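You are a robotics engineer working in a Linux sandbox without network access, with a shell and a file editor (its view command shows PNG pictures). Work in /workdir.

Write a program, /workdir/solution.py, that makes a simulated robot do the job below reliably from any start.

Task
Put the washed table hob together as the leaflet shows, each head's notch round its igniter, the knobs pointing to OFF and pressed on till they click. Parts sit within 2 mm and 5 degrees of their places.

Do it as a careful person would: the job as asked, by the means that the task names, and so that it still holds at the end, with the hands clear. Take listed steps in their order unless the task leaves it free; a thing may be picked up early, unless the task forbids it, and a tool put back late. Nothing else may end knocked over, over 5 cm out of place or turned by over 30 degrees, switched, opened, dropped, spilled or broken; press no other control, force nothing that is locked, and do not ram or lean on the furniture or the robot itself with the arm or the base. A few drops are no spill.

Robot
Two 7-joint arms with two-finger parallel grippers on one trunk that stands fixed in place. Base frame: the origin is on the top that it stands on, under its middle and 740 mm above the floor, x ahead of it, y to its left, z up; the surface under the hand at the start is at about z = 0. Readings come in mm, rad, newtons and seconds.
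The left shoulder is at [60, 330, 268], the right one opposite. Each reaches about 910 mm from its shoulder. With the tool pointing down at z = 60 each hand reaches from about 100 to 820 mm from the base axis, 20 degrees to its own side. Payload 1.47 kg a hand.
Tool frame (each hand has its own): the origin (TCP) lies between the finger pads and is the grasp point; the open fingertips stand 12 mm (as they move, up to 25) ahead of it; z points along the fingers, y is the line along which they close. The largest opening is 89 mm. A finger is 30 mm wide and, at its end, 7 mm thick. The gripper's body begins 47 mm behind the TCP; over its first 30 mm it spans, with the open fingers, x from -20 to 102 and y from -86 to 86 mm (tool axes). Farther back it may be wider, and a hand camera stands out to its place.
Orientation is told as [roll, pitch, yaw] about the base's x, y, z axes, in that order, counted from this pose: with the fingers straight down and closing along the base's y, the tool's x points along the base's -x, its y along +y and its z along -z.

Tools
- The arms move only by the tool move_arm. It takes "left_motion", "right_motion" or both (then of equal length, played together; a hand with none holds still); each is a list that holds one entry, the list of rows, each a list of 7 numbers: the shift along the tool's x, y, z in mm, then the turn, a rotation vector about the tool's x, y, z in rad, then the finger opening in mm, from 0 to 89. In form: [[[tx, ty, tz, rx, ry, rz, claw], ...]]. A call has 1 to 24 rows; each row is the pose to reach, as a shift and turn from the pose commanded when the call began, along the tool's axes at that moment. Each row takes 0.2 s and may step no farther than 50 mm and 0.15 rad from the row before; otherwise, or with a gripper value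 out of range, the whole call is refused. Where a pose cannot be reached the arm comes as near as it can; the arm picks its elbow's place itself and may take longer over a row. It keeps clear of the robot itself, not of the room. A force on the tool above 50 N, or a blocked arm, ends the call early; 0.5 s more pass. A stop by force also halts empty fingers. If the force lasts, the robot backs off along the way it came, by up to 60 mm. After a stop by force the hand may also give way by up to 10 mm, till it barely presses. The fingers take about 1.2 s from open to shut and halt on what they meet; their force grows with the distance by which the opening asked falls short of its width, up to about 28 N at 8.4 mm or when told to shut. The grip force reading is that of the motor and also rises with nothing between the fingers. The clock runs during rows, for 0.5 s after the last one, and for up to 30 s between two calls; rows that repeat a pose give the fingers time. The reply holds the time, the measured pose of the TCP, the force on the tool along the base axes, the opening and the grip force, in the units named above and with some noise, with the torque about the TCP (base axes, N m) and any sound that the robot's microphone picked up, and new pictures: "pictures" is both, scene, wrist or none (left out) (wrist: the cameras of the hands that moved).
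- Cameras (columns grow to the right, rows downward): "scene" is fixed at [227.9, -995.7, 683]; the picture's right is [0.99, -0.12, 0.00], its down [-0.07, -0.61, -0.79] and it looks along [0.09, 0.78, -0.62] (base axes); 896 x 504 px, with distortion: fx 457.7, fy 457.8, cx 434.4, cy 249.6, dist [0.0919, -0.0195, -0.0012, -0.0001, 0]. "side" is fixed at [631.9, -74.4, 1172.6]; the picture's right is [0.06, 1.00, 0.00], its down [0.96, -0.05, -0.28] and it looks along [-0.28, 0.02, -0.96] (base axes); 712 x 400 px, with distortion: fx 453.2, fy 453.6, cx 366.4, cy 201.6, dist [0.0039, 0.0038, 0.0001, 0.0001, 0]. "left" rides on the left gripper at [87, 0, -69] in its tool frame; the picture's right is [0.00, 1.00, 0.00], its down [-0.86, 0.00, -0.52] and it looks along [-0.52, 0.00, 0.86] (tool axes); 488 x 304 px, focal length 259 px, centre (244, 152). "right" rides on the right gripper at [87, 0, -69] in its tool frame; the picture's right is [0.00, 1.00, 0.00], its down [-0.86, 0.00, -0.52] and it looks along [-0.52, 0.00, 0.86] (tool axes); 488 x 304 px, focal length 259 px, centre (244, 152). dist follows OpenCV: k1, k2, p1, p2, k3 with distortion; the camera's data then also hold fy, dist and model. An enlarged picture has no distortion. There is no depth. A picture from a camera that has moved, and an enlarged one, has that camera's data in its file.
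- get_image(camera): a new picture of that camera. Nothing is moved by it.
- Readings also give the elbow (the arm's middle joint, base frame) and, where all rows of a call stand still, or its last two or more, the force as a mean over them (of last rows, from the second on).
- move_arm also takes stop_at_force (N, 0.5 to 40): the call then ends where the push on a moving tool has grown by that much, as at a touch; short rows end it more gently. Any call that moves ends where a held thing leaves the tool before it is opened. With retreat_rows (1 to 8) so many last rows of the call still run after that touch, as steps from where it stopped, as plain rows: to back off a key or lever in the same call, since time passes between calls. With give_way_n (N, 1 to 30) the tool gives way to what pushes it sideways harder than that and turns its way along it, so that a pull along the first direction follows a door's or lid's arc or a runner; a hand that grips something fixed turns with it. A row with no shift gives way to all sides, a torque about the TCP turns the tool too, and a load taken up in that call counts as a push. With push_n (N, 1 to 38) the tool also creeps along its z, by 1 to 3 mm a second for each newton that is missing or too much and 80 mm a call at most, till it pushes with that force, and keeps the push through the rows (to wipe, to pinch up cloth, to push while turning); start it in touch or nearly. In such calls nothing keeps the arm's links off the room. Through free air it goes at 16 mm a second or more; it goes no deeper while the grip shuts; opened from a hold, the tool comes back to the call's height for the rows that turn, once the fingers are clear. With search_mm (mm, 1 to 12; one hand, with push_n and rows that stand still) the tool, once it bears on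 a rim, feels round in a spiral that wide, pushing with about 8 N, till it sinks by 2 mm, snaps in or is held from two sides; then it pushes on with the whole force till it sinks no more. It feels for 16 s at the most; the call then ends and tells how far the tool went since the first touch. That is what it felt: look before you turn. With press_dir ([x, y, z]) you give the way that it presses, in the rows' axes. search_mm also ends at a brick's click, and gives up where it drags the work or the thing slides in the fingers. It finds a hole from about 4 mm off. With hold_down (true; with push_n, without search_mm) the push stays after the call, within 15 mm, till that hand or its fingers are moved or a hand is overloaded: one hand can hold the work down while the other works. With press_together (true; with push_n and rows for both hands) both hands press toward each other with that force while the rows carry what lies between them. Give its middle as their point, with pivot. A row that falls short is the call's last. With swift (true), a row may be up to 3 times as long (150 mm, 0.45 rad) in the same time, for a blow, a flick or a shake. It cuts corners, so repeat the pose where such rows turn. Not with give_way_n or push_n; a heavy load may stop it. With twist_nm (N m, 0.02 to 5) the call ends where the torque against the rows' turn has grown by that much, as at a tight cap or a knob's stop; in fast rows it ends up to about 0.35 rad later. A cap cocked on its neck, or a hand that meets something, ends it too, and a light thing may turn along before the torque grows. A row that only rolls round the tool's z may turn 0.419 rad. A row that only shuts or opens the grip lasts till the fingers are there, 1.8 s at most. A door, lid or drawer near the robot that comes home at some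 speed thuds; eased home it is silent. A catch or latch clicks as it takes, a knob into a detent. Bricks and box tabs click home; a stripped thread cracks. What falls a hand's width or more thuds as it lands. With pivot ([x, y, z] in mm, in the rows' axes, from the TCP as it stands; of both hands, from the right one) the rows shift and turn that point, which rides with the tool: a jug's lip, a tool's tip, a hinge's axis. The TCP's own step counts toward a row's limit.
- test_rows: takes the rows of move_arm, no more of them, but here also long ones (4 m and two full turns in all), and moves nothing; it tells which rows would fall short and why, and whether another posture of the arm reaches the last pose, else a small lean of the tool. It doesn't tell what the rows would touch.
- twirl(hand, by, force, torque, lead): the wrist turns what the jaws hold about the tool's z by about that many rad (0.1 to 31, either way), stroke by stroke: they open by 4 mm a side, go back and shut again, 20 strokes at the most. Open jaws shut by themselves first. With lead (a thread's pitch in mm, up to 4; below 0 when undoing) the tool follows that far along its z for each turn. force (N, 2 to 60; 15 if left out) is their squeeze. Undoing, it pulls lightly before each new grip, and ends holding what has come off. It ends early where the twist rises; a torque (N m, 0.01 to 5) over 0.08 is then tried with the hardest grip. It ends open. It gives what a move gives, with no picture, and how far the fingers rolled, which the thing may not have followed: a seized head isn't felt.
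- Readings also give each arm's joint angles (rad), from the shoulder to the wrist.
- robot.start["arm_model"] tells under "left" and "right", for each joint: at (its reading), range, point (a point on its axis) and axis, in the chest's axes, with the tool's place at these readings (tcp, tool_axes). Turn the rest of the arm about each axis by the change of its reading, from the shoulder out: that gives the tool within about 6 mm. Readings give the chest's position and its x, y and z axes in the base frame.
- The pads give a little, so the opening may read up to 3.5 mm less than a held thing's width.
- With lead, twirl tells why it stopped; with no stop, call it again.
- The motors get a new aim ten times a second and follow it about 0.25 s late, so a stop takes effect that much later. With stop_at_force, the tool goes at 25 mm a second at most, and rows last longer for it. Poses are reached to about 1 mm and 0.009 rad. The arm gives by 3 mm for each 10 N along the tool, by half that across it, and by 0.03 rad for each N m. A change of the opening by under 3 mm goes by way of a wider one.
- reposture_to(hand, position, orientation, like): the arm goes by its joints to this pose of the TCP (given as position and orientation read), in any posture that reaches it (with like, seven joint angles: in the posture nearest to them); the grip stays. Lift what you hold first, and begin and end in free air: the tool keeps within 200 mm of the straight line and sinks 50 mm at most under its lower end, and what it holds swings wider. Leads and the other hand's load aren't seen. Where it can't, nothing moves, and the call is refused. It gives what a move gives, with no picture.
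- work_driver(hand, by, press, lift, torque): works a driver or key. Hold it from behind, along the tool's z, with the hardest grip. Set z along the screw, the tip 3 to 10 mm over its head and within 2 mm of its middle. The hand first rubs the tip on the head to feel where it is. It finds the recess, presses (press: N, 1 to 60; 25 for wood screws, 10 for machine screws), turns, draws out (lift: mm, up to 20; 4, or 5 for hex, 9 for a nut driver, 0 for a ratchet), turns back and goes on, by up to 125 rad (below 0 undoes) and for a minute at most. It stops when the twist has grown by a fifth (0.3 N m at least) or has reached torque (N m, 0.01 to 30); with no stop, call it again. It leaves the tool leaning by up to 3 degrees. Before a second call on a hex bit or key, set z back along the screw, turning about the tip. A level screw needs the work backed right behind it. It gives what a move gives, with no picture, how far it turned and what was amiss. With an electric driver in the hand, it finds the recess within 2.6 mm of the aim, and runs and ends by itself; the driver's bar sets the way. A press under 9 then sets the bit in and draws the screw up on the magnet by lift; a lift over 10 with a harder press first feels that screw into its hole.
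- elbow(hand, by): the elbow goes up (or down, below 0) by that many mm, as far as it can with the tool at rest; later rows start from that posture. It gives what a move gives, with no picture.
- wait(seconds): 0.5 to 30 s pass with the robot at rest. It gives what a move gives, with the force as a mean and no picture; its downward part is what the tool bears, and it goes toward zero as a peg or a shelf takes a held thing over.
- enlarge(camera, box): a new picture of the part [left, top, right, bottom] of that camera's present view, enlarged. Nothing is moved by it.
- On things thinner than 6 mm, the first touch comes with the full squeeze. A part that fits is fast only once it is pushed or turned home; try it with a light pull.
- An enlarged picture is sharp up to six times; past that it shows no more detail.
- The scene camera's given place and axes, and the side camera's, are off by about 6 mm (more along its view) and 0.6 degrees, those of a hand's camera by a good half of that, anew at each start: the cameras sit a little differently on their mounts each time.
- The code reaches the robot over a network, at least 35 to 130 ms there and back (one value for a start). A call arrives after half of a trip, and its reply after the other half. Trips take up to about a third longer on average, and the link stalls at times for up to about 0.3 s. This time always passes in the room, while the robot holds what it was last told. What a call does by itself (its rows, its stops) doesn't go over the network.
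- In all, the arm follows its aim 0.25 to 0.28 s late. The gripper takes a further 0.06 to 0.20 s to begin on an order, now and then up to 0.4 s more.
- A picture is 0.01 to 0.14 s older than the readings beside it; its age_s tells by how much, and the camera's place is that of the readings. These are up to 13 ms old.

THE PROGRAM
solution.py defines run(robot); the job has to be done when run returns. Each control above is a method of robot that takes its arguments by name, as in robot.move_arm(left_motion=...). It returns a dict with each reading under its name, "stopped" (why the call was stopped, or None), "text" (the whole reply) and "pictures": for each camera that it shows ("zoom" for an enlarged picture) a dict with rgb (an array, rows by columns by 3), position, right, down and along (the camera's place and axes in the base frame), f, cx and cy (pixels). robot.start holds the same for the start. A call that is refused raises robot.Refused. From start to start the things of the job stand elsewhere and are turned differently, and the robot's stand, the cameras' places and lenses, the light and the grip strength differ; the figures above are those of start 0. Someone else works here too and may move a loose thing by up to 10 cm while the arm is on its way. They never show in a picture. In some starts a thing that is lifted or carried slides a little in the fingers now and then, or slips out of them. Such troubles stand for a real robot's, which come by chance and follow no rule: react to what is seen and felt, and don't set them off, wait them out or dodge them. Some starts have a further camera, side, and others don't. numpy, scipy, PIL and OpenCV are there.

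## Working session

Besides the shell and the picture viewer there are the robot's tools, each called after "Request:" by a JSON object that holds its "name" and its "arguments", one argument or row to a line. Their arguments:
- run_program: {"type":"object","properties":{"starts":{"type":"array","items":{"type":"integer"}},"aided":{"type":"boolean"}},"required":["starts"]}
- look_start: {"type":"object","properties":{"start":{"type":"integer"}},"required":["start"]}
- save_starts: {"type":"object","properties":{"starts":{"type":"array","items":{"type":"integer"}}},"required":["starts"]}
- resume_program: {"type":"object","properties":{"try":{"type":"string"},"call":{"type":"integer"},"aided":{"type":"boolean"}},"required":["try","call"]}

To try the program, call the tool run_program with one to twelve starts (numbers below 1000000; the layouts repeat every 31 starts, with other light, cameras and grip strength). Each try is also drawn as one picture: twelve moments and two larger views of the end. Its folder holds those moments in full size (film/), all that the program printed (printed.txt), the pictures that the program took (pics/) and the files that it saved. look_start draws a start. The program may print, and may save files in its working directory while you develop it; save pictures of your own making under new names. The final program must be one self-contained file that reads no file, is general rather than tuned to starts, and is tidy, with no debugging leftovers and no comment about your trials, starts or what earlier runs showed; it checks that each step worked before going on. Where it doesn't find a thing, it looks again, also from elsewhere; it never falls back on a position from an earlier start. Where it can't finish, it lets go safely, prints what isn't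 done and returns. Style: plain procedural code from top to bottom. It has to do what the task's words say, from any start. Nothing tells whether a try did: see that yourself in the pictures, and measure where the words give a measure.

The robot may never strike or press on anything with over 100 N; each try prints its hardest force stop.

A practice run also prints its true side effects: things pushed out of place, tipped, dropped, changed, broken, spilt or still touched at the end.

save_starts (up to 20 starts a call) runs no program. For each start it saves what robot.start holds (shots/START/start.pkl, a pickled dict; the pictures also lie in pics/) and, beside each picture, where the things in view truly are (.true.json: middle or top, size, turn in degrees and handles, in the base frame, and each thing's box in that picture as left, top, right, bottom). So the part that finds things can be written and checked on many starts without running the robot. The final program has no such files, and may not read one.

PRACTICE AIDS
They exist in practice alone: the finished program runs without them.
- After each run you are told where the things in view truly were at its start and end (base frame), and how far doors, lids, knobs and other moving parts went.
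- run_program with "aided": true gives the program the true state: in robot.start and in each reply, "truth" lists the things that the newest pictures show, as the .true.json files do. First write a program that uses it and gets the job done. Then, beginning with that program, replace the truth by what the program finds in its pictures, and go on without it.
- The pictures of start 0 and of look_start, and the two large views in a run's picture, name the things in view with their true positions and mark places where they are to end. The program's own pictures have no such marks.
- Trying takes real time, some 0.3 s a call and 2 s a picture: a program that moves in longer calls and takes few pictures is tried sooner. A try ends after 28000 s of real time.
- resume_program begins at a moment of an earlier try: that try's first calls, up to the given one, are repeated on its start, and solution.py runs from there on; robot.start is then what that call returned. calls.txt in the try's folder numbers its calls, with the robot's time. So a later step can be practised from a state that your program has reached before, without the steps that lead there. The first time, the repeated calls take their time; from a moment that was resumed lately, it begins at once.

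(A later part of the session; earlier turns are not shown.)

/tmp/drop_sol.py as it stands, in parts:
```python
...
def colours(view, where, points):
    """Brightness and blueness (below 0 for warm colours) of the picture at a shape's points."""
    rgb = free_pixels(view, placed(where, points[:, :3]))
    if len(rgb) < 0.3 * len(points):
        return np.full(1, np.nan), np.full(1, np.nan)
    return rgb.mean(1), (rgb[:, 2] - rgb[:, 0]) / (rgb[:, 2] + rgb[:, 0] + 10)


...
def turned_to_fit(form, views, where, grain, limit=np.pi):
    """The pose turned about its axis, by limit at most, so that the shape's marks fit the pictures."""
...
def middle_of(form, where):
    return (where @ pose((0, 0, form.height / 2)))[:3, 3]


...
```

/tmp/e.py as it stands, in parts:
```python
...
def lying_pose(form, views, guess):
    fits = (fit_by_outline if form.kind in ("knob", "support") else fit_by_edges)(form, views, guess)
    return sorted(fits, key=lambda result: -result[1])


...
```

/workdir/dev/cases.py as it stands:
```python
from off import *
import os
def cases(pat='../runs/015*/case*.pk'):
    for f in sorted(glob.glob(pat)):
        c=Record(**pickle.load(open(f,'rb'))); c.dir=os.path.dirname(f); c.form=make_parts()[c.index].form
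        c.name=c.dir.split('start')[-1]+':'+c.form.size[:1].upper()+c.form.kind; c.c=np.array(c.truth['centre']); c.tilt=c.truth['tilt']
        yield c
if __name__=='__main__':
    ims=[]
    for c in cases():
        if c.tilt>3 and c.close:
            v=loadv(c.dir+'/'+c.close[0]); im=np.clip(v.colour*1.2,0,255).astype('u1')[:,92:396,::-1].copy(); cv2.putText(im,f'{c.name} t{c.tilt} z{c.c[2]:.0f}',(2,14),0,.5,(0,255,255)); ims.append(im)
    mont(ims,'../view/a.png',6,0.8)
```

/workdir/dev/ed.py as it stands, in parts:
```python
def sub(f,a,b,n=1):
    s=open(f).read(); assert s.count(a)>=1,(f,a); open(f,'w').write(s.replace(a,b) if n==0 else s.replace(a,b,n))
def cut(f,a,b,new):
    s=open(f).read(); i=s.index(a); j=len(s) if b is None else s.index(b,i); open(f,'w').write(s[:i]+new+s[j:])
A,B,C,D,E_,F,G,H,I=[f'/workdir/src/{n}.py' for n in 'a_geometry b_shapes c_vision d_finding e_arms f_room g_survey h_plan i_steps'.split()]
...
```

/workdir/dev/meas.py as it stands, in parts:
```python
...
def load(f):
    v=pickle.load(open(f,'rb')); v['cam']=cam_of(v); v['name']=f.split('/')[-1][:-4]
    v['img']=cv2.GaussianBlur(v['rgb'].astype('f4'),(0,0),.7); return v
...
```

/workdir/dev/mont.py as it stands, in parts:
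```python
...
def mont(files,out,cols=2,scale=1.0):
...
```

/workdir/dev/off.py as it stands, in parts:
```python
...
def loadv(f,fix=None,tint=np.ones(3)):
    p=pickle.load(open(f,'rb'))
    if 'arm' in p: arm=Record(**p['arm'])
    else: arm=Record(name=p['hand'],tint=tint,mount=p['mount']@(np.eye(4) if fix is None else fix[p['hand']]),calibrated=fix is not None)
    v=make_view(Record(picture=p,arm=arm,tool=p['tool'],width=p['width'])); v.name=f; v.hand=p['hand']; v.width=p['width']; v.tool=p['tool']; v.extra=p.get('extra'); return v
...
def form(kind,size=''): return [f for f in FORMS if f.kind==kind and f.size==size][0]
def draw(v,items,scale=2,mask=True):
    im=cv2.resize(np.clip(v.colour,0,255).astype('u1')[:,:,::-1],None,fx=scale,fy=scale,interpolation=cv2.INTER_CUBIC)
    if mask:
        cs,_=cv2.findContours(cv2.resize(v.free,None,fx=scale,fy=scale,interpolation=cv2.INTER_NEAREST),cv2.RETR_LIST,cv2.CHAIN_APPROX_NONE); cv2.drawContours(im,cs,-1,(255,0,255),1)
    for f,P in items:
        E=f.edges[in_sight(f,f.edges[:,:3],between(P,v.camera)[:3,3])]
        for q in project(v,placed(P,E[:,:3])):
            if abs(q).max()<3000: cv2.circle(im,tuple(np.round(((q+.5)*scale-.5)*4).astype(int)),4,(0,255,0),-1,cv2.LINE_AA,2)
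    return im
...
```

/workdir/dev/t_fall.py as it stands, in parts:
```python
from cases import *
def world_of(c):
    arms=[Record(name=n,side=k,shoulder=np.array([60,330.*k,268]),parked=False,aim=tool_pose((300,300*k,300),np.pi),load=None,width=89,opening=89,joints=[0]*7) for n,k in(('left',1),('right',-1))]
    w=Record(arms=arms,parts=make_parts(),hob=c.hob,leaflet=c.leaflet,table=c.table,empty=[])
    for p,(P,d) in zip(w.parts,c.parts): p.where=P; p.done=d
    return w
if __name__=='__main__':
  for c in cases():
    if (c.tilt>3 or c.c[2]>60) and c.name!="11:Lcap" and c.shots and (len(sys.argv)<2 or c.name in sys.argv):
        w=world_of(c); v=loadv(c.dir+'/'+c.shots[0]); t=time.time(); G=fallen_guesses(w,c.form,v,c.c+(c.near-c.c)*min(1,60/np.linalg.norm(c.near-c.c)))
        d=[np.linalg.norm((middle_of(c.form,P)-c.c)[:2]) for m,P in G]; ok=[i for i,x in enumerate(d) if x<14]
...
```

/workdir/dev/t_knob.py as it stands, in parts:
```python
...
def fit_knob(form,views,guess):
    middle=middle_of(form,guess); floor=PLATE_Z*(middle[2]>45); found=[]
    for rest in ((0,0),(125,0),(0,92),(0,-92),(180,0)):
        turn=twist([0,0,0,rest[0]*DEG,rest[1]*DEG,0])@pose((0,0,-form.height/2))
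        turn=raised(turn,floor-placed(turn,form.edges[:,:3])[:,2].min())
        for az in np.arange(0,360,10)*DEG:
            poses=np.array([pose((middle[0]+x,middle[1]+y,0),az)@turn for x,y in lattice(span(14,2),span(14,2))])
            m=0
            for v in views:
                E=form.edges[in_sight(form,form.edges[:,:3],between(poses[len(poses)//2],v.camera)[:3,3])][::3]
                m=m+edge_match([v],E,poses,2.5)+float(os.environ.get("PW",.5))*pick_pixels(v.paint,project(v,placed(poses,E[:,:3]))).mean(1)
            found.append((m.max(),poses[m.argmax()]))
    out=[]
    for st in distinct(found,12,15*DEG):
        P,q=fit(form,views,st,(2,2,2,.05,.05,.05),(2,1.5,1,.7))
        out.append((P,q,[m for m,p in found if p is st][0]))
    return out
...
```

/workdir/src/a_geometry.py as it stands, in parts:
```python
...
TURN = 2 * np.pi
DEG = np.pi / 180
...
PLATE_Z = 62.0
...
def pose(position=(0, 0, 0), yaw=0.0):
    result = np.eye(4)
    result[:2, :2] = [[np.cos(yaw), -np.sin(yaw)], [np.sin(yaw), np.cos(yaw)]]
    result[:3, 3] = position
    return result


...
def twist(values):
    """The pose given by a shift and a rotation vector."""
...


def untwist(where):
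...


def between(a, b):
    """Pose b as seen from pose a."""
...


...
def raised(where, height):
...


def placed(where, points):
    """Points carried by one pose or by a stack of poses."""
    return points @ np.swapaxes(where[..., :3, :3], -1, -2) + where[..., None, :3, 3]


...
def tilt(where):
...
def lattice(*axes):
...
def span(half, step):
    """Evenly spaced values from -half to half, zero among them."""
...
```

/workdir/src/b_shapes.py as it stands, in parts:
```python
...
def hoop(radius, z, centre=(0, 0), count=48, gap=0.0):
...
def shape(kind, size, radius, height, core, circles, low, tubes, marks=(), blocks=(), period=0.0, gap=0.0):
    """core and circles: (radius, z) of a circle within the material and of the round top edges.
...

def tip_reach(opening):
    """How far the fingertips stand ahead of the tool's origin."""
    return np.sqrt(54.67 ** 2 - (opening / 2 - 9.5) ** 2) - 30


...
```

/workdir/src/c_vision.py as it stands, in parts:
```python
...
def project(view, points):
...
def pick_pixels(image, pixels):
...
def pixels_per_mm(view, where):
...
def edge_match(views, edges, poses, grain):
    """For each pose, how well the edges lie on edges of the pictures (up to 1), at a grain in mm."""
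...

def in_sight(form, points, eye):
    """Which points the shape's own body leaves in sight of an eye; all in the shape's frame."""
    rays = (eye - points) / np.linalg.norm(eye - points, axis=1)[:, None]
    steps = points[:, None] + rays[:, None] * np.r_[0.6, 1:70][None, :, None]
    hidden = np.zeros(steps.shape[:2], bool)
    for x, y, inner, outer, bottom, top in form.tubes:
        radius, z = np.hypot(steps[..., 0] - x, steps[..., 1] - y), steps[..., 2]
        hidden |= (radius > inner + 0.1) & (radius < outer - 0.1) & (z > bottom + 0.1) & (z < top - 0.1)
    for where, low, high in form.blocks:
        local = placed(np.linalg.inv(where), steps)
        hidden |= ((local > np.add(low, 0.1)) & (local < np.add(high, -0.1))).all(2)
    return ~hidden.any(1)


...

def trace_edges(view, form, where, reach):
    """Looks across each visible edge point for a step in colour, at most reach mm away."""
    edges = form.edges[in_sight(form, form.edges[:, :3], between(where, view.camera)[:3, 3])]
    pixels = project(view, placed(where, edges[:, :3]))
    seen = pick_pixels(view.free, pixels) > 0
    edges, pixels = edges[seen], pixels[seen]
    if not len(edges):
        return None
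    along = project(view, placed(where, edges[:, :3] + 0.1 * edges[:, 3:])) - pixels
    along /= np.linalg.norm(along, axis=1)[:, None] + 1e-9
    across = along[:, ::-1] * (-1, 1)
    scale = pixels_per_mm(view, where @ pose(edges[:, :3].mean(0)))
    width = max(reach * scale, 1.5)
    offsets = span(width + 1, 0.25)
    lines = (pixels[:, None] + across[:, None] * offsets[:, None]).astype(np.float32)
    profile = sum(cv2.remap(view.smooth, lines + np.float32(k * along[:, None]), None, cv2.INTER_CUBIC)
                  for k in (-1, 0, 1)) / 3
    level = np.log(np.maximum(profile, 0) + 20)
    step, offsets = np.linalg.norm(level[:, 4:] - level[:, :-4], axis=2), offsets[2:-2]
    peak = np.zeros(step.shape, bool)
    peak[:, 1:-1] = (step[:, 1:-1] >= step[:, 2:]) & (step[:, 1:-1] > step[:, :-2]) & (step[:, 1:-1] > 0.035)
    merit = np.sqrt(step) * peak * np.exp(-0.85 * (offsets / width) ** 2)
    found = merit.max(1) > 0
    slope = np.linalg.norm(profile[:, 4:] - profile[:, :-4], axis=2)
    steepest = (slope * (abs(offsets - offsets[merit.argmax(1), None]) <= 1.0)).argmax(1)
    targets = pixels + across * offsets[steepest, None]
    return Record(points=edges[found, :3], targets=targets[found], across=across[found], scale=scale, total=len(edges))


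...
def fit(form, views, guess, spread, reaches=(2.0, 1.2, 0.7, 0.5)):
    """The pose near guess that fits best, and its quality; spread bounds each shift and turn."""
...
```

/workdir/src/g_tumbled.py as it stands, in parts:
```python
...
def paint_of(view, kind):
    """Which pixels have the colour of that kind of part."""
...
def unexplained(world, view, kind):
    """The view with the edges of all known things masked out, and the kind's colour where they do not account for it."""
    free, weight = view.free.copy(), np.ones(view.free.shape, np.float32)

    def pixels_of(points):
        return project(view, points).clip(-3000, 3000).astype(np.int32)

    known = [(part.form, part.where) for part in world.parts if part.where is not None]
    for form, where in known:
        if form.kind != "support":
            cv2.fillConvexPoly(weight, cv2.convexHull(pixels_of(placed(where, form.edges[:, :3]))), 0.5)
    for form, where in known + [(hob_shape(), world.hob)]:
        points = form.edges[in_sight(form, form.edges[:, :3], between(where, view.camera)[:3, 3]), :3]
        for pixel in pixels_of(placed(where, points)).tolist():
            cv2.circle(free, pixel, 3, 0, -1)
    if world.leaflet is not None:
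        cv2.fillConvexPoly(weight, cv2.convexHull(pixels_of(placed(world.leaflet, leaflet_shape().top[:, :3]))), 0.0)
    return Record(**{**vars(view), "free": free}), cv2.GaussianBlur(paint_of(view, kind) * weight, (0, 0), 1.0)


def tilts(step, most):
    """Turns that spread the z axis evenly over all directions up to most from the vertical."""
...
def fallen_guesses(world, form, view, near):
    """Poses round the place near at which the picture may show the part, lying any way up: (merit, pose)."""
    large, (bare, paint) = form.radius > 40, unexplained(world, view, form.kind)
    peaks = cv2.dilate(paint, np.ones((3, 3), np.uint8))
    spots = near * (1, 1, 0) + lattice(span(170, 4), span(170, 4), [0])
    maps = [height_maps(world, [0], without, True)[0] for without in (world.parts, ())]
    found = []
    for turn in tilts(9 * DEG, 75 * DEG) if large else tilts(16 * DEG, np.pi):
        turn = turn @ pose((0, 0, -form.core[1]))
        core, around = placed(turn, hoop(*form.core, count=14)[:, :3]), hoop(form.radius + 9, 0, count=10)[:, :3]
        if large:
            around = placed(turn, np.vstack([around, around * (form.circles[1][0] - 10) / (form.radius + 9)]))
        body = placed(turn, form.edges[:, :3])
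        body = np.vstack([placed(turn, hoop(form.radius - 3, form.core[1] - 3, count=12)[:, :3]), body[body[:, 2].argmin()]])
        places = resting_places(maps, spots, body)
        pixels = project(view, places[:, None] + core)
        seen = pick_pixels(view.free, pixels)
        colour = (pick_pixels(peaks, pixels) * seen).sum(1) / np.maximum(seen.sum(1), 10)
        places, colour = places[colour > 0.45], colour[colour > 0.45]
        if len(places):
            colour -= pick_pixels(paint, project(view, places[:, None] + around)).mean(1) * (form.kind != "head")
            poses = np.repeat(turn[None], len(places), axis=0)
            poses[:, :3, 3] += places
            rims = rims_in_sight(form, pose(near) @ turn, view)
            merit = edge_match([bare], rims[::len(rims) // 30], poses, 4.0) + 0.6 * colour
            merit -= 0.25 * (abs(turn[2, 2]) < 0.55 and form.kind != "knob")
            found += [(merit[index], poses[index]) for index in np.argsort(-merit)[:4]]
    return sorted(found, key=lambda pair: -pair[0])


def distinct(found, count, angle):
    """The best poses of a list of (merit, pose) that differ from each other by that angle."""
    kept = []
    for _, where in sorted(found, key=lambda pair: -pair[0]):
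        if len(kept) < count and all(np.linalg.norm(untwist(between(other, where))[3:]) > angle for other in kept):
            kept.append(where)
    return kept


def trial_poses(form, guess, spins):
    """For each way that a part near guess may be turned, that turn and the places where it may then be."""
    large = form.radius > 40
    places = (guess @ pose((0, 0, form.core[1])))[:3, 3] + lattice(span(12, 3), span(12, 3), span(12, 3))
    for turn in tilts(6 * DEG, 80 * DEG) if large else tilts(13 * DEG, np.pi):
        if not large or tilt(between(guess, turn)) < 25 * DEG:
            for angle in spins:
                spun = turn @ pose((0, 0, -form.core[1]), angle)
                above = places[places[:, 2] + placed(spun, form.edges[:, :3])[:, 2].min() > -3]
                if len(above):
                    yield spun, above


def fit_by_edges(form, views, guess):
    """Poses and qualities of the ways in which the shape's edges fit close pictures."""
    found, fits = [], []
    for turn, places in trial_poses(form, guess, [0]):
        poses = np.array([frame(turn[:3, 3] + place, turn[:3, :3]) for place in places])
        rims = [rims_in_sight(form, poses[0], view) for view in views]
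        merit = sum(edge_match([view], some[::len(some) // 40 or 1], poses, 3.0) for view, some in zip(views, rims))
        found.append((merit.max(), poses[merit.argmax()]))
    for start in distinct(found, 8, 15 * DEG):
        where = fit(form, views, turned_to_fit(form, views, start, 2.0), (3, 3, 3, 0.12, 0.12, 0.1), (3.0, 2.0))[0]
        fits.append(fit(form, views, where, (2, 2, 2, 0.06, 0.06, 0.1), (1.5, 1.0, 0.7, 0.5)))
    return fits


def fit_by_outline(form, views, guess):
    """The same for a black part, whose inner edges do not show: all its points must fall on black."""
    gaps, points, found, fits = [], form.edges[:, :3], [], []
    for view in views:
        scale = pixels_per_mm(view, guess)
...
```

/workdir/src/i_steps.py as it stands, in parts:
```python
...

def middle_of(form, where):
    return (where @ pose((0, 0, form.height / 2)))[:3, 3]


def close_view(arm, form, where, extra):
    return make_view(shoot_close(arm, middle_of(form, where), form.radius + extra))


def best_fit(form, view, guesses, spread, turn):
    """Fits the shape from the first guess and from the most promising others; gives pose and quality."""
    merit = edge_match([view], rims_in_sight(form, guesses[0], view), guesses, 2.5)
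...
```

```bash
cd /workdir/dev; python3 - <<'EOF'
s=open('t_knob.py').read()
s=s.replace("for st in distinct(found,12,15*DEG):","for st in [p for k in range(0,len(found),36) for p in distinct(found[k:k+36],3,15*DEG)]:")
open('t_knob.py','w').write(s)
EOF
MORE=0 python3 t_knob.py | grep -v 'knob 0'; echo;  PW=0 MORE=0 python3 t_knob.py| grep -v 'knob 0'; echo; PW=0 python3 t_knob.py | grep -v 'knob 0'; echo;  python3 t_knob.py | grep -v 'knob 0'
```

```text
0:knob 125 2.4s [m1.85 q0.58 d0 t127 a69] [m1.79 q0.29 d8 t179 a74] [m1.79 q0.29 d8 t179 a74]
14:knob 92 3.3s [m1.50 q0.53 d1 t92 a45] [m1.53 q0.32 d5 t91 a-60] [m1.64 q0.30 d4 t93 a-69]
19:knob 125 3.2s [m1.69 q0.62 d1 t125 a98] [m1.36 q0.30 d9 t94 a-51] [m1.25 q0.27 d8 t91 a-60]
2:knob 125 3.4s [m2.20 q0.59 d1 t125 a-60] [m1.95 q0.32 d3 t129 a-79] [m2.31 q0.29 d6 t175 a-48]
9:knob 125 3.4s [m1.91 q0.53 d0 t125 a2] [m1.56 q0.29 d7 t93 a-150] [m1.58 q0.28 d7 t91 a-150]

0:knob 125 2.6s [m1.03 q0.58 d0 t127 a69] [m1.13 q0.29 d8 t179 a74] [m1.12 q0.29 d8 t179 a74]
14:knob 92 3.0s [m0.67 q0.33 d3 t90 a-60] [m1.26 q0.31 d1 t178 a2] [m1.26 q0.30 d1 t177 a-4]
19:knob 125 3.5s [m0.63 q0.31 d9 t92 a-52] [m1.09 q0.27 d5 t178 a173] [m1.09 q0.27 d5 t178 a173]
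2:knob 125 2.5s [m1.22 q0.61 d1 t125 a-60] [m1.59 q0.40 d9 t175 a73] [m1.21 q0.38 d0 t133 a-68]
9:knob 125 2.6s [m1.03 q0.51 d0 t127 a3] [m0.72 q0.29 d7 t93 a-150] [m0.75 q0.28 d7 t91 a-150]

0:knob 125 2.8s [m1.02 q0.55 d1 t126 a71] [m0.89 q0.34 d8 t177 a40] [m0.90 q0.27 d6 t130 a111]
14:knob 92 2.6s [m0.97 q0.36 d1 t177 a-87] [m0.98 q0.31 d1 t178 a-26] [m0.93 q0.29 d1 t174 a-77]
19:knob 125 2.9s [m0.86 q0.54 d1 t125 a99] [m0.87 q0.26 d4 t178 a-98] [m0.83 q0.24 d4 t4 a5]
2:knob 125 2.7s [m1.29 q0.53 d1 t125 a-61] [m1.22 q0.31 d6 t175 a-63] [m0.99 q0.27 d2 t130 a-77]
9:knob 125 3.0s [m0.96 q0.47 d0 t125 a2] [m0.88 q0.30 d5 t178 a-145] [m0.68 q0.27 d7 t91 a-150]

0:knob 125 2.9s [m1.85 q0.55 d1 t126 a71] [m1.62 q0.34 d8 t177 a40] [m1.66 q0.28 d3 t127 a85]
14:knob 92 3.5s [m1.50 q0.49 d0 t92 a45] [m1.66 q0.36 d1 t177 a-87] [m1.57 q0.31 d1 t178 a-26]
19:knob 125 3.5s [m1.74 q0.54 d1 t125 a99] [m1.29 q0.32 d9 t94 a-50] [m1.18 q0.28 d6 t90 a71]
2:knob 125 2.8s [m2.27 q0.53 d1 t125 a-61] [m1.83 q0.41 d2 t128 a-71] [m1.30 q0.30 d9 t93 a68]
9:knob 125 2.7s [m1.87 q0.51 d0 t125 a2] [m1.53 q0.30 d5 t178 a-145] [m1.71 q0.28 d6 t3 a155]
```

View /workdir/view/a.png

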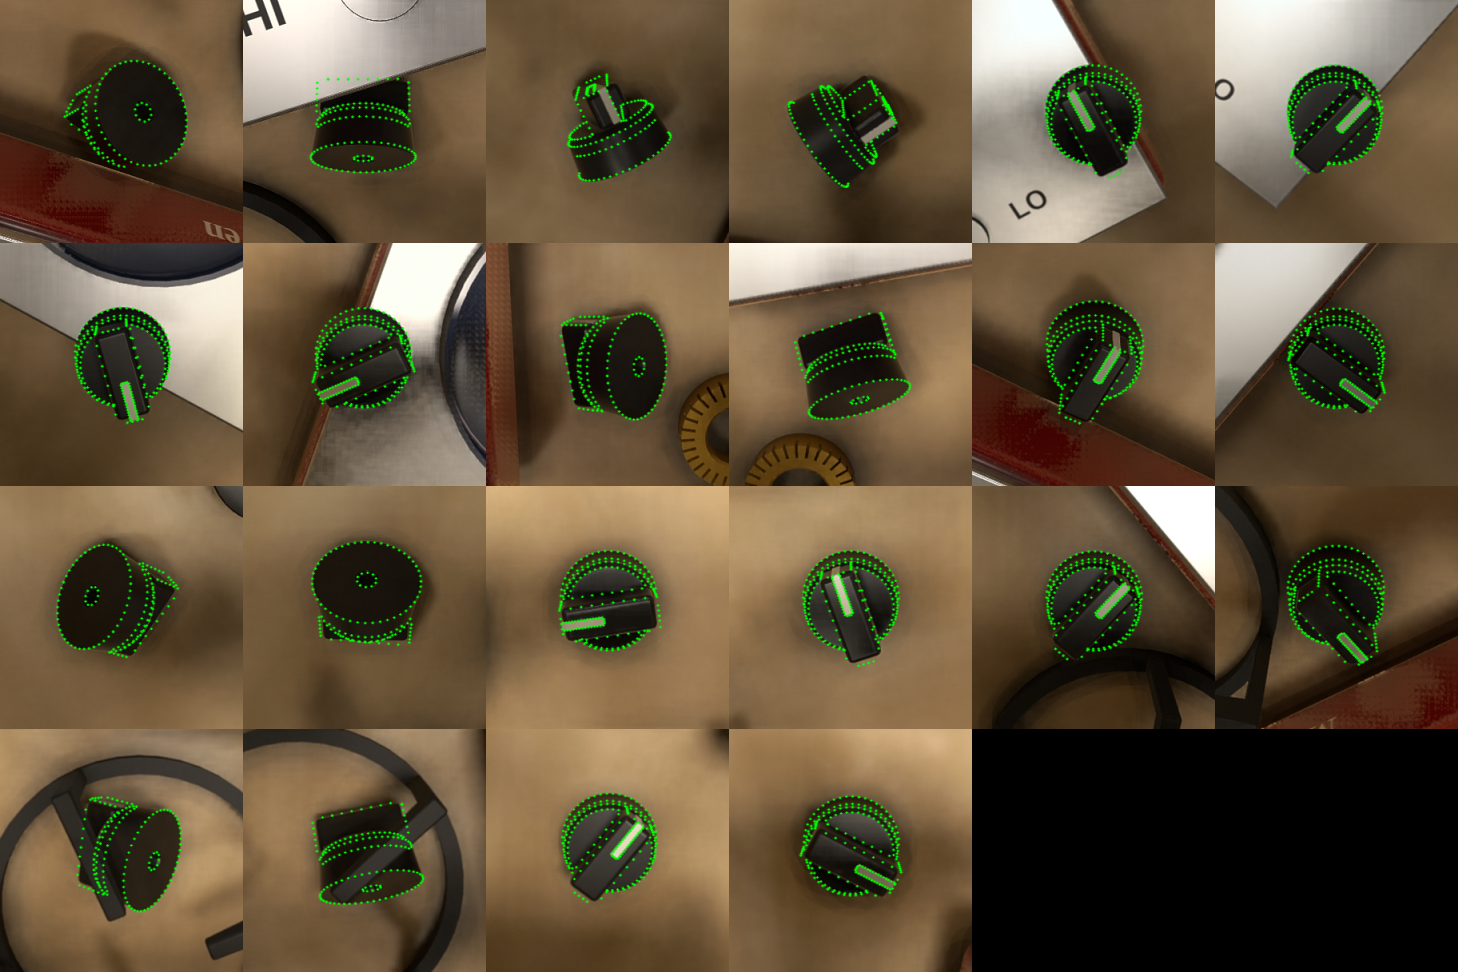

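```bash
cd /workdir; cat runs/016_start14/printed.txt | cut -c1-260 | head -30; python3 - <<'EOF'
import pickle,numpy as np
s=pickle.load(open('shots/0/start.pkl','rb'))
m=s['arm_model']['left']
print(m)
EOF
cd dev; python3 - <<'EOF'
from cases import *
for c in cases():
    if c.tilt>3: print(c.name,c.tilt,c.c.round(),len(c.close))
EOF
```

```text
[1.77, -1.332, -1.367, 2.377, -1.267, 1.538, -0.592]
26 3 True; 26 6 True; 26 11 True; 26 22 True; 
26 3 True; 26 6 True; 26 11 True; 26 22 True; 
26 3 True; 26 6 True; 26 11 True; 26 22 True; 
every row is in reach
True
-36 True [ 261.9 -521.4   27.5] 36 [-1.1  0.3  0.6  2.5 -0.5  1.1 -0.1] stopped in row 16 (right hand): the force on the tool change [ 0.  -0.3  0.4]
-28 True [ 258.3 -519.6   27.4] 28 [-1.1  0.1  0.5  2.6 -0.4  0.9 -0.2] stopped in row 17 (right hand): the force on the tool change [ 0.3 -1.5  2.2]
60 True [ 251.7 -759.1   24.5] 60 [-3.  -1.2  2.2  2.7  0.3 -0.8  1.1] stopped in row 17 (right hand): the force on the tool change [ 0.  -0.3  1.2]
75 True [ 249.7 -759.    31.8] 75 [-2.8 -1.5  2.3  2.6  0.7 -0.8  1.2] stopped in row 15 (right hand): the force on the tool change [ 0.   0.  -0.2]
85 True [ 247.7 -762.2   66.3] 85 [-2.7 -1.7  2.3  2.6  0.9 -0.7  1.2] stopped in row 11 (right hand): the arm was blocked (hand on [-0.1 -0.4 -0.7]
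95 True [ 249.  -761.1  118.1] 95 [-2.6 -1.7  2.3  2.6  1.2 -0.7  1.1] stopped in row 4 (right hand): the arm was blocked (forearm  [-0.4  0.3 -0.2]
{'at': [1.06884, -0.42115, -0.40561, 2.16316, -0.16528, 1.37165, -2.41327], 'range': [[-3.05433, 3.05433], [-2.02458, 2.05949], [-3.05433, 3.05433], [-0.05236, 3.15905], [-3.05433, 3.05433], [-1.65806, 3.10669], [-3.05433, 3.05433]], 'point': [[60.0, 330.0, 0.0], [60.0, 330.0, 0.0], [2.4, 435.0, 267.4], [41.7, 406.4, 287.2], [312.0, 182.4, 294.3], [312.0, 182.4, 294.3], [368.7, 131.8, 197.3]], 'axis': [[0.0, 0.0, -1.0], [0.8766, 0.4812, 0.0], [0.1967, -0.3584, -0.9126], [0.6323, 0.7578, -0.1613], [-0.7315, 0.6525, 0.1979], [0.6656, 0.7463, 0.0], [0.0, 0.0, 1.0]], 'slides': [False, False, False, False, False, False, False], 'tcp': [368.7, 131.8, 47.5], 'tool_axes': [[-1.0, 0.0, 0.0001], [0.0, 1.0, 0.0], [0.0, 0.0, -1.0]]}
0:Ldish 32 [195.  84.  38.] 2
0:Ssupport 19 [405.  99.  46.] 2
0:knob 125 [ 345. -221.   13.] 2
11:Lhead 180 [266. -73.  12.] 2
11:Lcap 180 [ 538. -100.    8.] 2
11:Lsupport 31 [361.  41.  59.] 2
11:Ssupport 45 [466. 376.  62.] 2
11:knob 125 [527. 346.  13.] 0
14:knob 92 [280.  82.  17.] 2
19:Scap 180 [547. -13.   8.] 2
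19:Lsupport 39 [455. -93.  65.] 2
19:Ssupport 63 [476.  67.  65.] 2
19:knob 125 [ 272. -157.   13.] 2
2:Ldish 33 [300. 115.  39.] 2
2:Lring 180 [384. 117.   6.] 2
2:knob 125 [144.  89.  13.] 2
24:Lhead 15 [417.  72.  76.] 2
9:knob 125 [286.  99.  13.] 2
```

```bash
cd /workdir/dev; cat > t_face.py <<'EOF'
from t_fall import *
ims=[]; rng=np.random.default_rng(0)
for c in cases():
    if c.form.kind in('ring','cap','head') and len(c.close)==2:
        V=[loadv(c.dir+'/'+f) for f in c.close]; t=time.time(); F=c.form
        g=pose(c.c+rng.uniform(-6,6,3))@pose((0,0,-F.core[1]))
        R=lying_pose(F,V,g); up=[r for r in R if r[0][2,2]>0][:1]; dn=[r for r in R if r[0][2,2]<0][:1]
        s=''
        if F.kind=='ring':
            P=R[0][0]; z=12 if P[2,2]>0 else 0
            for v in V:
                L=colours(v,P,hoop(F.radius-3,z,count=240))[0]; s+=f' slot{np.mean(abs(L-np.roll(L,4)))/L.mean():.3f}'
        print(c.name,c.tilt,f'z{c.c[2]:.0f}',f'{time.time()-t:.1f}s',*[f'[q{q:.2f} d{np.linalg.norm((middle_of(F,P)-c.c)[:2]):.0f} dz{middle_of(F,P)[2]-c.c[2]:.1f} t{tilt(P)/DEG:.0f}]' for P,q in up+dn],s,flush=True)
        if F.kind!='head': ims+=[draw(V[0],[],1,False)[:,92:396]]
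mont(ims,'../view/a.png',6,.8)
EOF
python3 t_face.py
```

```text
0:Lhead 0 z74 6.5s [q0.90 d0 dz0.1 t1] [q0.50 d1 dz4.2 t167] 
0:Lring 0 z6 1.1s [q0.93 d0 dz-0.3 t0] [q0.91 d0 dz-0.3 t179]  slot0.308 slot0.311
0:Lcap 0 z70 3.8s [q0.87 d1 dz-1.0 t5] 
0:Scap 0 z8 1.0s [q0.95 d1 dz-0.5 t1] 
11:Lhead 180 z12 2.8s [q0.88 d0 dz-1.2 t180] 
11:Sring 0 z68 4.9s [q0.90 d1 dz0.1 t1] [q0.94 d1 dz-0.1 t179]  slot0.342 slot0.274
11:Lcap 180 z8 1.2s [q0.89 d0 dz-4.2 t2] [q0.73 d1 dz-0.8 t179] 
11:Scap 0 z8 2.6s [q0.91 d0 dz-0.6 t2] 
14:Lring 0 z6 1.8s [q0.85 d0 dz1.7 t0] [q0.79 d0 dz1.5 t180]  slot0.274 slot0.259
14:Lcap 0 z8 1.1s [q0.95 d0 dz-0.4 t0] 
19:Sring 0 z6 0.8s [q0.90 d0 dz-0.1 t1] [q0.84 d0 dz-0.2 t180]  slot0.388 slot0.378
19:Lcap 0 z85 3.6s [q0.83 d0 dz-0.4 t2] 
19:Scap 180 z8 2.2s [q0.84 d1 dz-4.0 t2] [q0.66 d1 dz0.2 t180] 
2:Lhead 0 z74 4.2s [q0.89 d0 dz0.3 t1] [q0.51 d0 dz5.9 t178] 
2:Lring 180 z6 1.1s [q0.92 d0 dz0.1 t0] [q0.86 d0 dz0.1 t180]  slot0.040 slot0.073
2:Lcap 0 z8 1.0s [q0.89 d1 dz-1.1 t1] 
2:Scap 0 z8 1.9s [q0.88 d0 dz-0.8 t1] 
24:Lhead 15 z76 3.9s [q0.78 d1 dz-0.1 t15] [q0.45 d1 dz6.4 t175] 
24:Lring 0 z6 0.8s [q0.90 d0 dz0.6 t0] [q0.90 d0 dz0.6 t179]  slot0.288 slot0.290
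24:Lcap 0 z8 0.7s [q0.94 d1 dz-0.3 t0] 
24:Scap 0 z8 0.8s [q0.96 d0 dz0.1 t1] 
9:Scap 0 z8 1.6s [q0.89 d0 dz-0.9 t1] 
```

View /workdir/view/a.png

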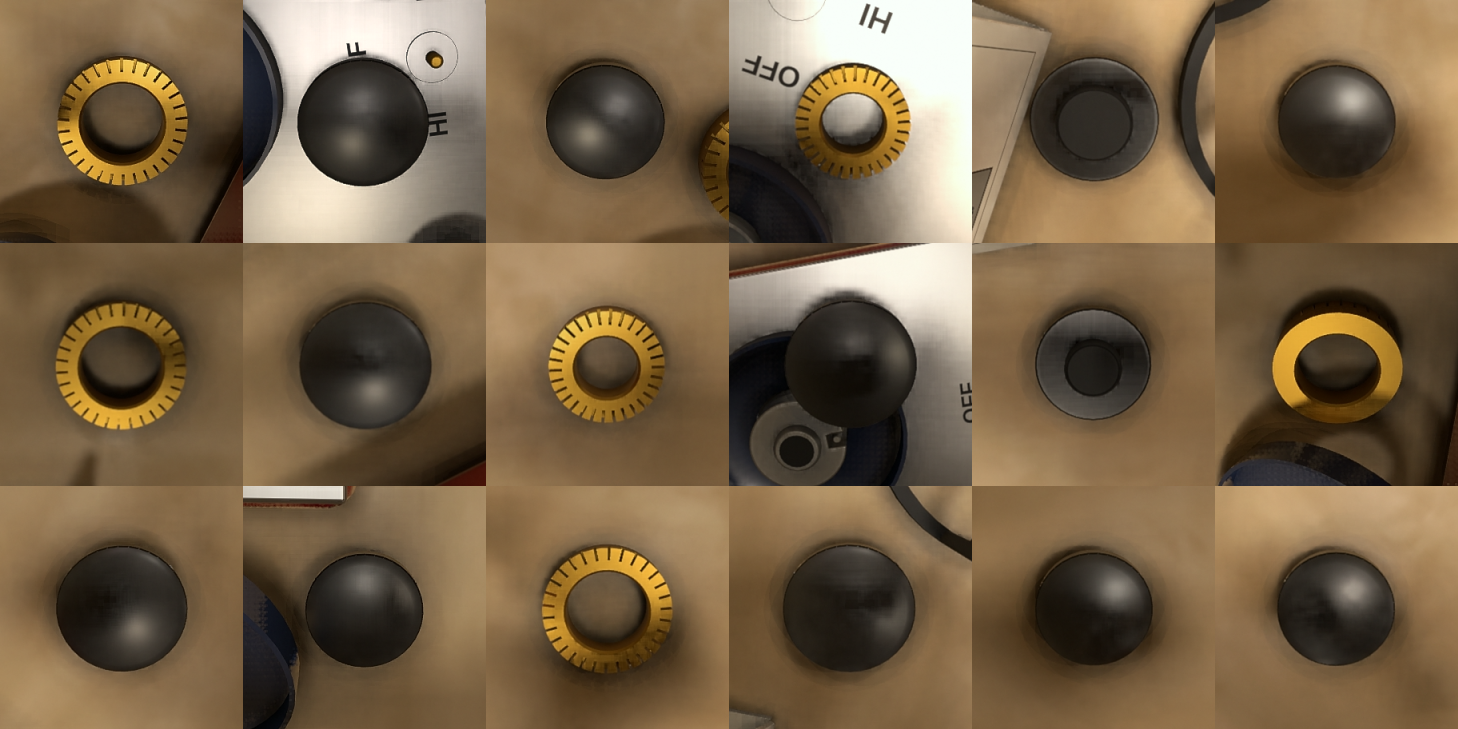

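```bash
cd /workdir; python3 - <<'EOF'
exec(open('/workdir/dev/ed.py').read())
T='/workdir/src/g_tumbled.py'
s=open(T).read()
i=s.index('def distinct(')
s=s[:i]+'''def distinct(found, count, angle):
    """The best poses of a list of (merit, pose) that differ from each other by that angle."""
    kept = []
    for _, where in sorted(found, key=lambda pair: -pair[0]):
        if len(kept) < count and all(np.linalg.norm(untwist(between(other, where))[3:]) > angle for other in kept):
            kept.append(where)
    return kept


def trial_poses(form, guess, spins):
    """For each way that a part near guess may be turned, the stack of poses in which it may then be."""
    large = form.radius > 40
    places = core_of(form, guess) + lattice(span(12, 3), span(12, 3), span(12, 3))
    for turn in tilts(6 * DEG, 80 * DEG) if large else tilts(13 * DEG, np.pi):
        if not large or tilt(between(guess, turn)) < 25 * DEG:
            for angle in spins:
                spun = turn @ pose((0, 0, -form.core[1]), angle)
                above = places[places[:, 2] + placed(spun, form.edges[:, :3])[:, 2].min() > -3]
                if len(above):
                    yield shifted(spun, above)


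def fit_round_part(form, views, guess):
    """Poses and qualities of the ways in which the edges of a round part fit close pictures."""
    found, fits = [], []
    for poses in trial_poses(form, guess, [0]):
        rims = [rims_in_sight(form, poses[0], view) for view in views]
        merit = sum(edge_match([view], some[::len(some) // 40 or 1], poses, 3.0) for view, some in zip(views, rims))
        found.append((merit.max(), poses[merit.argmax()]))
    for start in distinct(found, 8, 15 * DEG):
        where = fit(form, views, turned_to_fit(form, views, start, 2.0), (3, 3, 3, 0.12, 0.12, 0.1), (3.0, 2.0))[0]
        fits.append(fit(form, views, where, (2, 2, 2, 0.06, 0.06, 0.1), (1.5, 1.0, 0.7, 0.5)))
    return fits


def fit_knob(form, views, guess):
    """The same for a knob, which rests on its base, on the side or an end of its fin, or on its top."""
    middle, fits = middle_of(form, guess), []
    places = lattice(middle[0] + span(14, 2), middle[1] + span(14, 2), [PLATE_Z * (middle[2] > 45)])
    paints = [cv2.dilate(paint_of(view, form.kind), np.ones((7, 7), np.uint8)) for view in views]
    for about_x, about_y in ((0, 0), (125, 0), (0, 92), (0, -92), (180, 0)):
        turn, found = twist([0, 0, 0, about_x * DEG, about_y * DEG, 0]) @ pose((0, 0, -form.height / 2)), []
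        turn = raised(turn, -placed(turn, form.edges[:, :3])[:, 2].min())
        for angle in np.arange(0, TURN, 10 * DEG):
            poses, merit = shifted(pose(yaw=angle) @ turn, places), 0
            for view, paint in zip(views, paints):
                edges = edges_in_sight(form, poses[len(poses) // 2], view)[::3]
                merit += edge_match([view], edges, poses, 2.5)
                merit += 0.5 * pick_pixels(paint, project(view, placed(poses, edges[:, :3]))).mean(1)
            found.append((merit.max(), poses[merit.argmax()]))
        fits += [fit(form, views, start, (2, 2, 2, 0.05, 0.05, 0.05)) for start in distinct(found, 3, 15 * DEG)]
    return fits


def fit_support(form, views, guess):
    """The same for a pan support, by its outline: all its points must fall on black."""
    gaps, points, found, fits = [], form.edges[:, :3], [], []
    for view in views:
        scale = pixels_per_mm(view, guess)
        paint = cv2.morphologyEx(paint_of(view, form.kind), cv2.MORPH_CLOSE, np.ones((int(4 * scale),) * 2, np.uint8))
        gaps.append(cv2.distanceTransform((1 - paint).astype(np.uint8), cv2.DIST_L2, 5) / scale)

    def misses(values, start):
        pixels = [project(view, placed(start @ twist(values), points)) for view in views]
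        return np.concatenate([map_coordinates(gap, at.T[::-1], order=1, mode="nearest") for gap, at in zip(gaps, pixels)])

    few = points[np.linspace(0, len(points) - 1, 60).astype(int)]
    for poses in trial_poses(form, guess, np.arange(0, form.period, 5 / form.radius)):
        middle, miss = poses[len(poses) // 2], 0
        for view, gap in zip(views, gaps):
            offsets = project(view, placed(middle, few)) - project(view, middle[:3, 3])
            miss += np.minimum(pick_pixels(gap, project(view, poses[:, None, :3, 3]) + offsets), 5).mean(1)
        found.append((-miss.min(), poses[miss.argmin()]))
    for start in distinct(found, 10, 10 * DEG):
        result = least_squares(misses, np.zeros(6), args=(start,), loss="cauchy", f_scale=1.5, max_nfev=25,
                               x_scale=np.repeat([1, 1 / form.radius], 3))
        fits.append((start @ twist(result.x), np.mean(np.exp(-result.fun / 0.5))))
    return fits


def right_face_up(form, views, where):
    """A ring or cap has the same outline either way up: the ring's slots and the cap's spigot tell which it is."""
    other = where @ twist([0, 0, 2 * form.core[1], np.pi, 0, 0])
    upright, flipped = (where, other) if where[2, 2] > 0 else (other, where)
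    if form.kind == "cap":
        spigot = edge_match(views, hoop(form.radius - 12.7, 0), shifted(flipped, lattice(*[span(1, 1)] * 3)), 0.5)
        return flipped if spigot.max() > 0.4 else upright
    lights = [colours(view, upright, hoop(form.radius - 3, form.height, count=240))[0] for view in views]
    slots = [np.mean(abs(light - np.roll(light, 4))) / light.mean() for light in lights]
    return flipped if max(slots) < 0.15 else upright


def lying_pose(form, views, guess):
    """How a part near guess lies, by close pictures from two sides; None if they do not show it."""
    method, least = {"knob": (fit_knob, 0.42), "support": (fit_support, 0.72)}.get(form.kind, (fit_round_part, 0.66))
    where, quality = max(method(form, views, guess), key=lambda result: result[1], default=(None, 0))
    if quality < least:
        return None
    return right_face_up(form, views, where) if form.kind in ("ring", "cap") else where
'''
s=s.replace('''            poses = np.repeat(turn[None], len(places), axis=0)
            poses[:, :3, 3] += places
            rims =''','''            poses = shifted(turn, places)
            rims =''')
s=s.replace('''        points = form.edges[in_sight(form, form.edges[:, :3], between(where, view.camera)[:3, 3]), :3]
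        for pixel in pixels_of(placed(where, points)).tolist():''','''        for pixel in pixels_of(placed(where, edges_in_sight(form, where, view)[:, :3])).tolist():''')
open(T,'w').write(s)
sub(A,'''def placed(where, points):''','''def shifted(where, shifts):
    """A stack of poses: this one moved by each of the shifts."""
    poses = np.repeat(where[None], len(shifts), axis=0)
    poses[:, :3, 3] += shifts
    return poses


def placed(where, points):''')
cut(C,'def in_sight(','def trace_edges','''def edges_in_sight(form, where, view):
    """The edge points that the shape's own body does not hide from the camera."""
    points = form.edges[:, :3]
    rays = between(where, view.camera)[:3, 3] - points
    steps = points[:, None] + (rays / np.linalg.norm(rays, axis=1)[:, None])[:, None] * np.r_[0.6, 1:70][None, :, None]
    hidden = np.zeros(steps.shape[:2], bool)
    for x, y, inner, outer, bottom, top in form.tubes:
        radius, z = np.hypot(steps[..., 0] - x, steps[..., 1] - y), steps[..., 2]
        hidden |= (radius > inner + 0.1) & (radius < outer - 0.1) & (z > bottom + 0.1) & (z < top - 0.1)
    for inside, low, high in form.blocks:
        local = placed(np.linalg.inv(inside), steps)
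        hidden |= ((local > np.add(low, 0.1)) & (local < np.add(high, -0.1))).all(2)
    return form.edges[~hidden.any(1)]


def rims_in_sight(form, where, view):
    """The visible parts of the shape's round edges, which stay the same however it is turned."""
    edges = edges_in_sight(form, where, view)
    return edges[(abs((edges[:, :2] * edges[:, 3:5]).sum(1)) < 1e-6) & (edges[:, 5] == 0)]


''')
sub(C,'edges = form.edges[in_sight(form, form.edges[:, :3], between(where, view.camera)[:3, 3])]\n    pixels','edges = edges_in_sight(form, where, view)\n    pixels')
sub(I,'''def middle_of(form, where):
    return (where @ pose((0, 0, form.height / 2)))[:3, 3]


''','')
sub(B,'''def tip_reach(''','''def middle_of(form, where):
    return (where @ pose((0, 0, form.height / 2)))[:3, 3]


def core_of(form, where):
    """The middle of the part's widest circle of material."""
    return (where @ pose((0, 0, form.core[1])))[:3, 3]


def tip_reach(''')
sub('/workdir/dev/off.py',"E=f.edges[in_sight(f,f.edges[:,:3],between(P,v.camera)[:3,3])]","E=edges_in_sight(f,P,v)")
EOF
cat dev/ed.py; grep -n "def trace_edges" -B3 -A3 src/c_vision.py; cd dev; cat > t_lie.py <<'EOF'
from t_fall import *
ims=[]; rng=np.random.default_rng(0)
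def spy(name):
    f=globals()[name]
    def g(*a):
        r=f(*a); LAST[name]=r; return r
    globals()[name]=g
LAST={}
for n in('fit_knob','fit_support','fit_round_part','edge_match'): spy(n)
for c in cases(os.environ.get('PAT','../runs/015*/case*.pk')):
    if len(c.close)==2 and (len(sys.argv)<2 or any(a in c.name for a in sys.argv[1:])):
        V=[loadv(c.dir+'/'+f) for f in c.close]; t=time.time(); F=c.form; LAST.clear()
        g=pose(c.c+rng.uniform(-6,6,3))@pose((0,0,-F.core[1]))
        if F.radius>40:
            w=world_of(c); G=[P for sh in c.shots[:1] for m,P in fallen_guesses(w,F,loadv(c.dir+'/'+sh),c.c) if np.linalg.norm((middle_of(F,P)-c.c)[:2])<14]
            if not G: print(c.name,c.tilt,'no guess'); continue
            g=G[0]; t=time.time()
        P=lying_pose(F,V,g); q=max(r[1] for k,R in LAST.items() if k!='edge_match' for r in R)
        print(c.name,c.tilt,f'z{c.c[2]:.0f} {time.time()-t:.1f}s q{q:.2f}','None' if P is None else f'd{np.linalg.norm((middle_of(F,P)-c.c)[:2]):.0f} dz{middle_of(F,P)[2]-c.c[2]:.1f} t{tilt(P)/DEG:.0f}',f"spigot {LAST['edge_match'].max():.2f}" if F.kind=='cap' else '',flush=True)
        if len(sys.argv)>1 and P is not None: ims+=[draw(v,[(F,P)],1,False)[:,92:396] for v in V]
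if ims: mont(ims,'../view/a.png',6,.8)
EOF
python3 t_lie.py
```

```text
def sub(f,a,b,n=1):
    s=open(f).read(); assert s.count(a)>=1,(f,a); open(f,'w').write(s.replace(a,b) if n==0 else s.replace(a,b,n))
def cut(f,a,b,new):
    s=open(f).read(); i=s.index(a); j=len(s) if b is None else s.index(b,i); open(f,'w').write(s[:i]+new+s[j:])
A,B,C,D,E_,F,G,H,I=[f'/workdir/src/{n}.py' for n in 'a_geometry b_shapes c_vision d_finding e_arms f_room g_survey h_plan i_steps'.split()]
HK='/workdir/dev/hooks.py'
92-    return edges[(abs((edges[:, :2] * edges[:, 3:5]).sum(1)) < 1e-6) & (edges[:, 5] == 0)]
93-
94-
95:def trace_edges(view, form, where, reach):
96-    """Looks across each visible edge point for a step in colour, at most reach mm away."""
97-    edges = edges_in_sight(form, where, view)
98-    pixels = project(view, placed(where, edges[:, :3]))Traceback (most recent call last):
  File "/workdir/dev/t_lie.py", line 18, in <module>
    P=lying_pose(F,V,g); q=max(r[1] for k,R in LAST.items() if k!='edge_match' for r in R)
                           ~~~^^^^^^^^^^^^^^^^^^^^^^^^^^^^^^^^^^^^^^^^^^^^^^^^^^^^^^^^^^^^
ValueError: max() iterable argument is empty
```

```bash
cd /workdir/dev; sed -i 's/f=globals()\[name\]/f=lying_pose.__globals__[name]/; s/    globals()\[name\]=g/    lying_pose.__globals__[name]=g/' t_lie.py; python3 t_lie.py
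```

```text
0:Ldish 32 z38 1.3s q0.97 d1 dz0.2 t32 
0:Lhead 0 z74 5.8s q0.91 d0 dz0.2 t1 
0:Lring 0 z6 1.4s q0.92 d0 dz-0.3 t0 
0:Lcap 0 z70 4.7s q0.90 d1 dz-0.9 t4 spigot 0.05
0:Scap 0 z8 2.8s q0.95 d1 dz-0.4 t1 spigot 0.06
0:Lsupport 0 z28 2.2s q0.85 d0 dz-0.0 t0 
0:Ssupport 19 z46 2.4s q0.88 d0 dz-0.0 t19 
0:knob 125 z13 3.0s q0.47 d1 dz-1.6 t130 
11:Lhead 180 z12 3.4s q0.88 d0 dz-1.2 t180 
11:Sring 0 z68 6.2s q0.95 d1 dz-0.1 t1 
11:Lcap 180 z8 1.7s q0.86 d0 dz-0.1 t178 spigot 0.79
11:Scap 0 z8 2.8s q0.91 d0 dz-0.5 t1 spigot -0.05
11:Lsupport 31 z59 4.3s q0.84 d0 dz-0.8 t31 
11:Ssupport 45 z62 2.6s q0.88 d0 dz0.1 t45 
14:Ldish 0 z8 1.0s q0.98 d0 dz-0.8 t0 
14:Lring 0 z6 2.4s q0.87 d0 dz1.7 t0 
14:Lcap 0 z8 2.0s q0.95 d0 dz-0.4 t0 spigot 0.02
14:Lsupport 0 z28 2.4s q0.84 d0 dz-1.7 t0 
14:Ssupport 0 no guess
14:knob 92 z17 4.6s q0.37 None 
14:knob 0 z76 3.8s q0.74 d1 dz-0.2 t0 
19:Sring 0 z6 3.3s q0.90 d0 dz-0.1 t1 
19:Lcap 0 z85 6.1s q0.82 d0 dz-0.4 t2 spigot 0.05
19:Scap 180 z8 3.3s q0.87 d1 dz0.3 t178 spigot 0.82
19:Lsupport 39 z65 4.1s q0.87 d0 dz-0.1 t39 
19:Ssupport 63 z65 3.7s q0.86 d1 dz0.7 t61 
19:knob 0 z76 3.2s q0.77 d1 dz0.2 t0 
19:knob 125 z13 2.7s q0.65 d1 dz-0.4 t125 
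2:Ldish 33 z39 1.0s q0.95 d0 dz0.6 t33 
2:Lhead 0 z74 4.2s q0.89 d1 dz0.3 t2 
2:Lring 180 z6 0.9s q0.94 d0 dz0.1 t180 
2:Lcap 0 z8 2.2s q0.90 d1 dz-1.1 t1 spigot 0.02
2:Scap 0 z8 2.5s q0.88 d0 dz-0.8 t2 spigot -0.00
2:Lsupport 0 no guess
2:knob 0 z14 2.4s q0.74 d0 dz0.2 t0 
2:knob 125 z13 2.2s q0.53 d0 dz-0.7 t127 
24:Lhead 15 z76 4.3s q0.78 d1 dz-0.2 t15 
24:Lring 0 z6 0.7s q0.92 d0 dz0.6 t1 
24:Lcap 0 z8 1.4s q0.94 d1 dz-0.3 t0 spigot 0.01
24:Scap 0 z8 0.7s q0.96 d0 dz0.2 t0 spigot 0.08
24:Lsupport 0 z28 0.7s q0.88 d1 dz-1.8 t0 
24:Ssupport 0 z28 1.4s q0.89 d0 dz-1.7 t0 
24:knob 0 z14 2.4s q0.73 d0 dz0.2 t0 
24:knob 0 z14 2.2s q0.73 d0 dz0.6 t0 
4:Lsupport 0 z28 2.1s q0.86 d0 dz-0.7 t0 
4:Ssupport 0 z28 1.4s q0.91 d1 dz-0.3 t0 
9:Scap 0 z8 2.2s q0.89 d0 dz-0.9 t1 spigot -0.00
9:Lsupport 0 z28 1.4s q0.85 d1 dz-2.0 t1 
9:Ssupport 0 no guess
9:knob 125 z13 2.7s q0.55 d0 dz-0.0 t125 
9:knob 0 z14 2.7s q0.71 d1 dz-0.0 t0 
```

```bash
cd /workdir; python3 - <<'EOF'
exec(open('/workdir/dev/ed.py').read())
T='/workdir/src/g_tumbled.py'
sub(T,'''    found, fits = [], []
    for poses in trial_poses(form, guess, [0]):''','''    found = []
    for poses in trial_poses(form, guess, [0]):''')
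cut(T,'''    for start in distinct(found, 8, 15 * DEG):''','def fit_knob','''    return [fit_freely(form, views, turned_to_fit(form, views, start, 2.0)) for start in distinct(found, 8, 15 * DEG)]


''')
sub(T,'''def fit_round_part(''','''def fit_freely(form, views, start):
    where = fit(form, views, start, (3, 3, 3, 0.12, 0.12, 0.1), (3.0, 2.0))[0]
    return fit(form, views, where, (2, 2, 2, 0.06, 0.06, 0.1), (1.5, 1.0, 0.7, 0.5))


def fit_round_part(''')
sub(T,"fits += [fit(form, views, start, (2, 2, 2, 0.05, 0.05, 0.05)) for start in","fits += [fit_freely(form, views, start) for start in")
EOF
cd dev; cat > t_knob.py <<'EOF'
from t_fall import *
rng=np.random.default_rng(1)
for c in cases(os.environ.get('PAT','../runs/015*/case*.pk')):
    if 'knob' in c.name and len(c.close)==2 and c.tilt>3:
        V=[loadv(c.dir+'/'+f) for f in c.close]; F=c.form; o=[]
        for k in range(5):
            P,q=max(fit_knob(F,V,pose(c.c+rng.uniform(-8,8,3))@pose((0,0,-14))),key=lambda r:r[1])
            o.append(f'[q{q:.2f} d{np.linalg.norm((middle_of(F,P)-c.c)[:2]):.0f} t{tilt(P)/DEG:.0f} a{np.arctan2(P[1,2],P[0,2])/DEG:.0f}]')
        print(c.name,c.tilt,*o,flush=True)
EOF
python3 t_knob.py
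```

```text
0:knob 125 [q0.62 d0 t127 a69] [q0.59 d0 t125 a69] [q0.59 d0 t125 a69] [q0.61 d0 t127 a69] [q0.59 d0 t125 a69]
14:knob 92 [q0.52 d1 t93 a45] [q0.52 d1 t93 a45] [q0.51 d0 t93 a45] [q0.35 d3 t91 a-62] [q0.53 d1 t93 a45]
19:knob 125 [q0.31 d8 t94 a-44] [q0.62 d1 t125 a98] [q0.36 d14 t91 a-95] [q0.32 d4 t175 a-49] [q0.28 d7 t90 a-68]
2:knob 125 [q0.59 d1 t125 a-60] [q0.59 d1 t125 a-61] [q0.60 d1 t125 a-61] [q0.60 d1 t125 a-60] [q0.60 d1 t125 a-60]
9:knob 125 [q0.52 d1 t127 a1] [q0.53 d0 t125 a2] [q0.53 d0 t125 a2] [q0.52 d0 t125 a2] [q0.54 d0 t125 a2]
```

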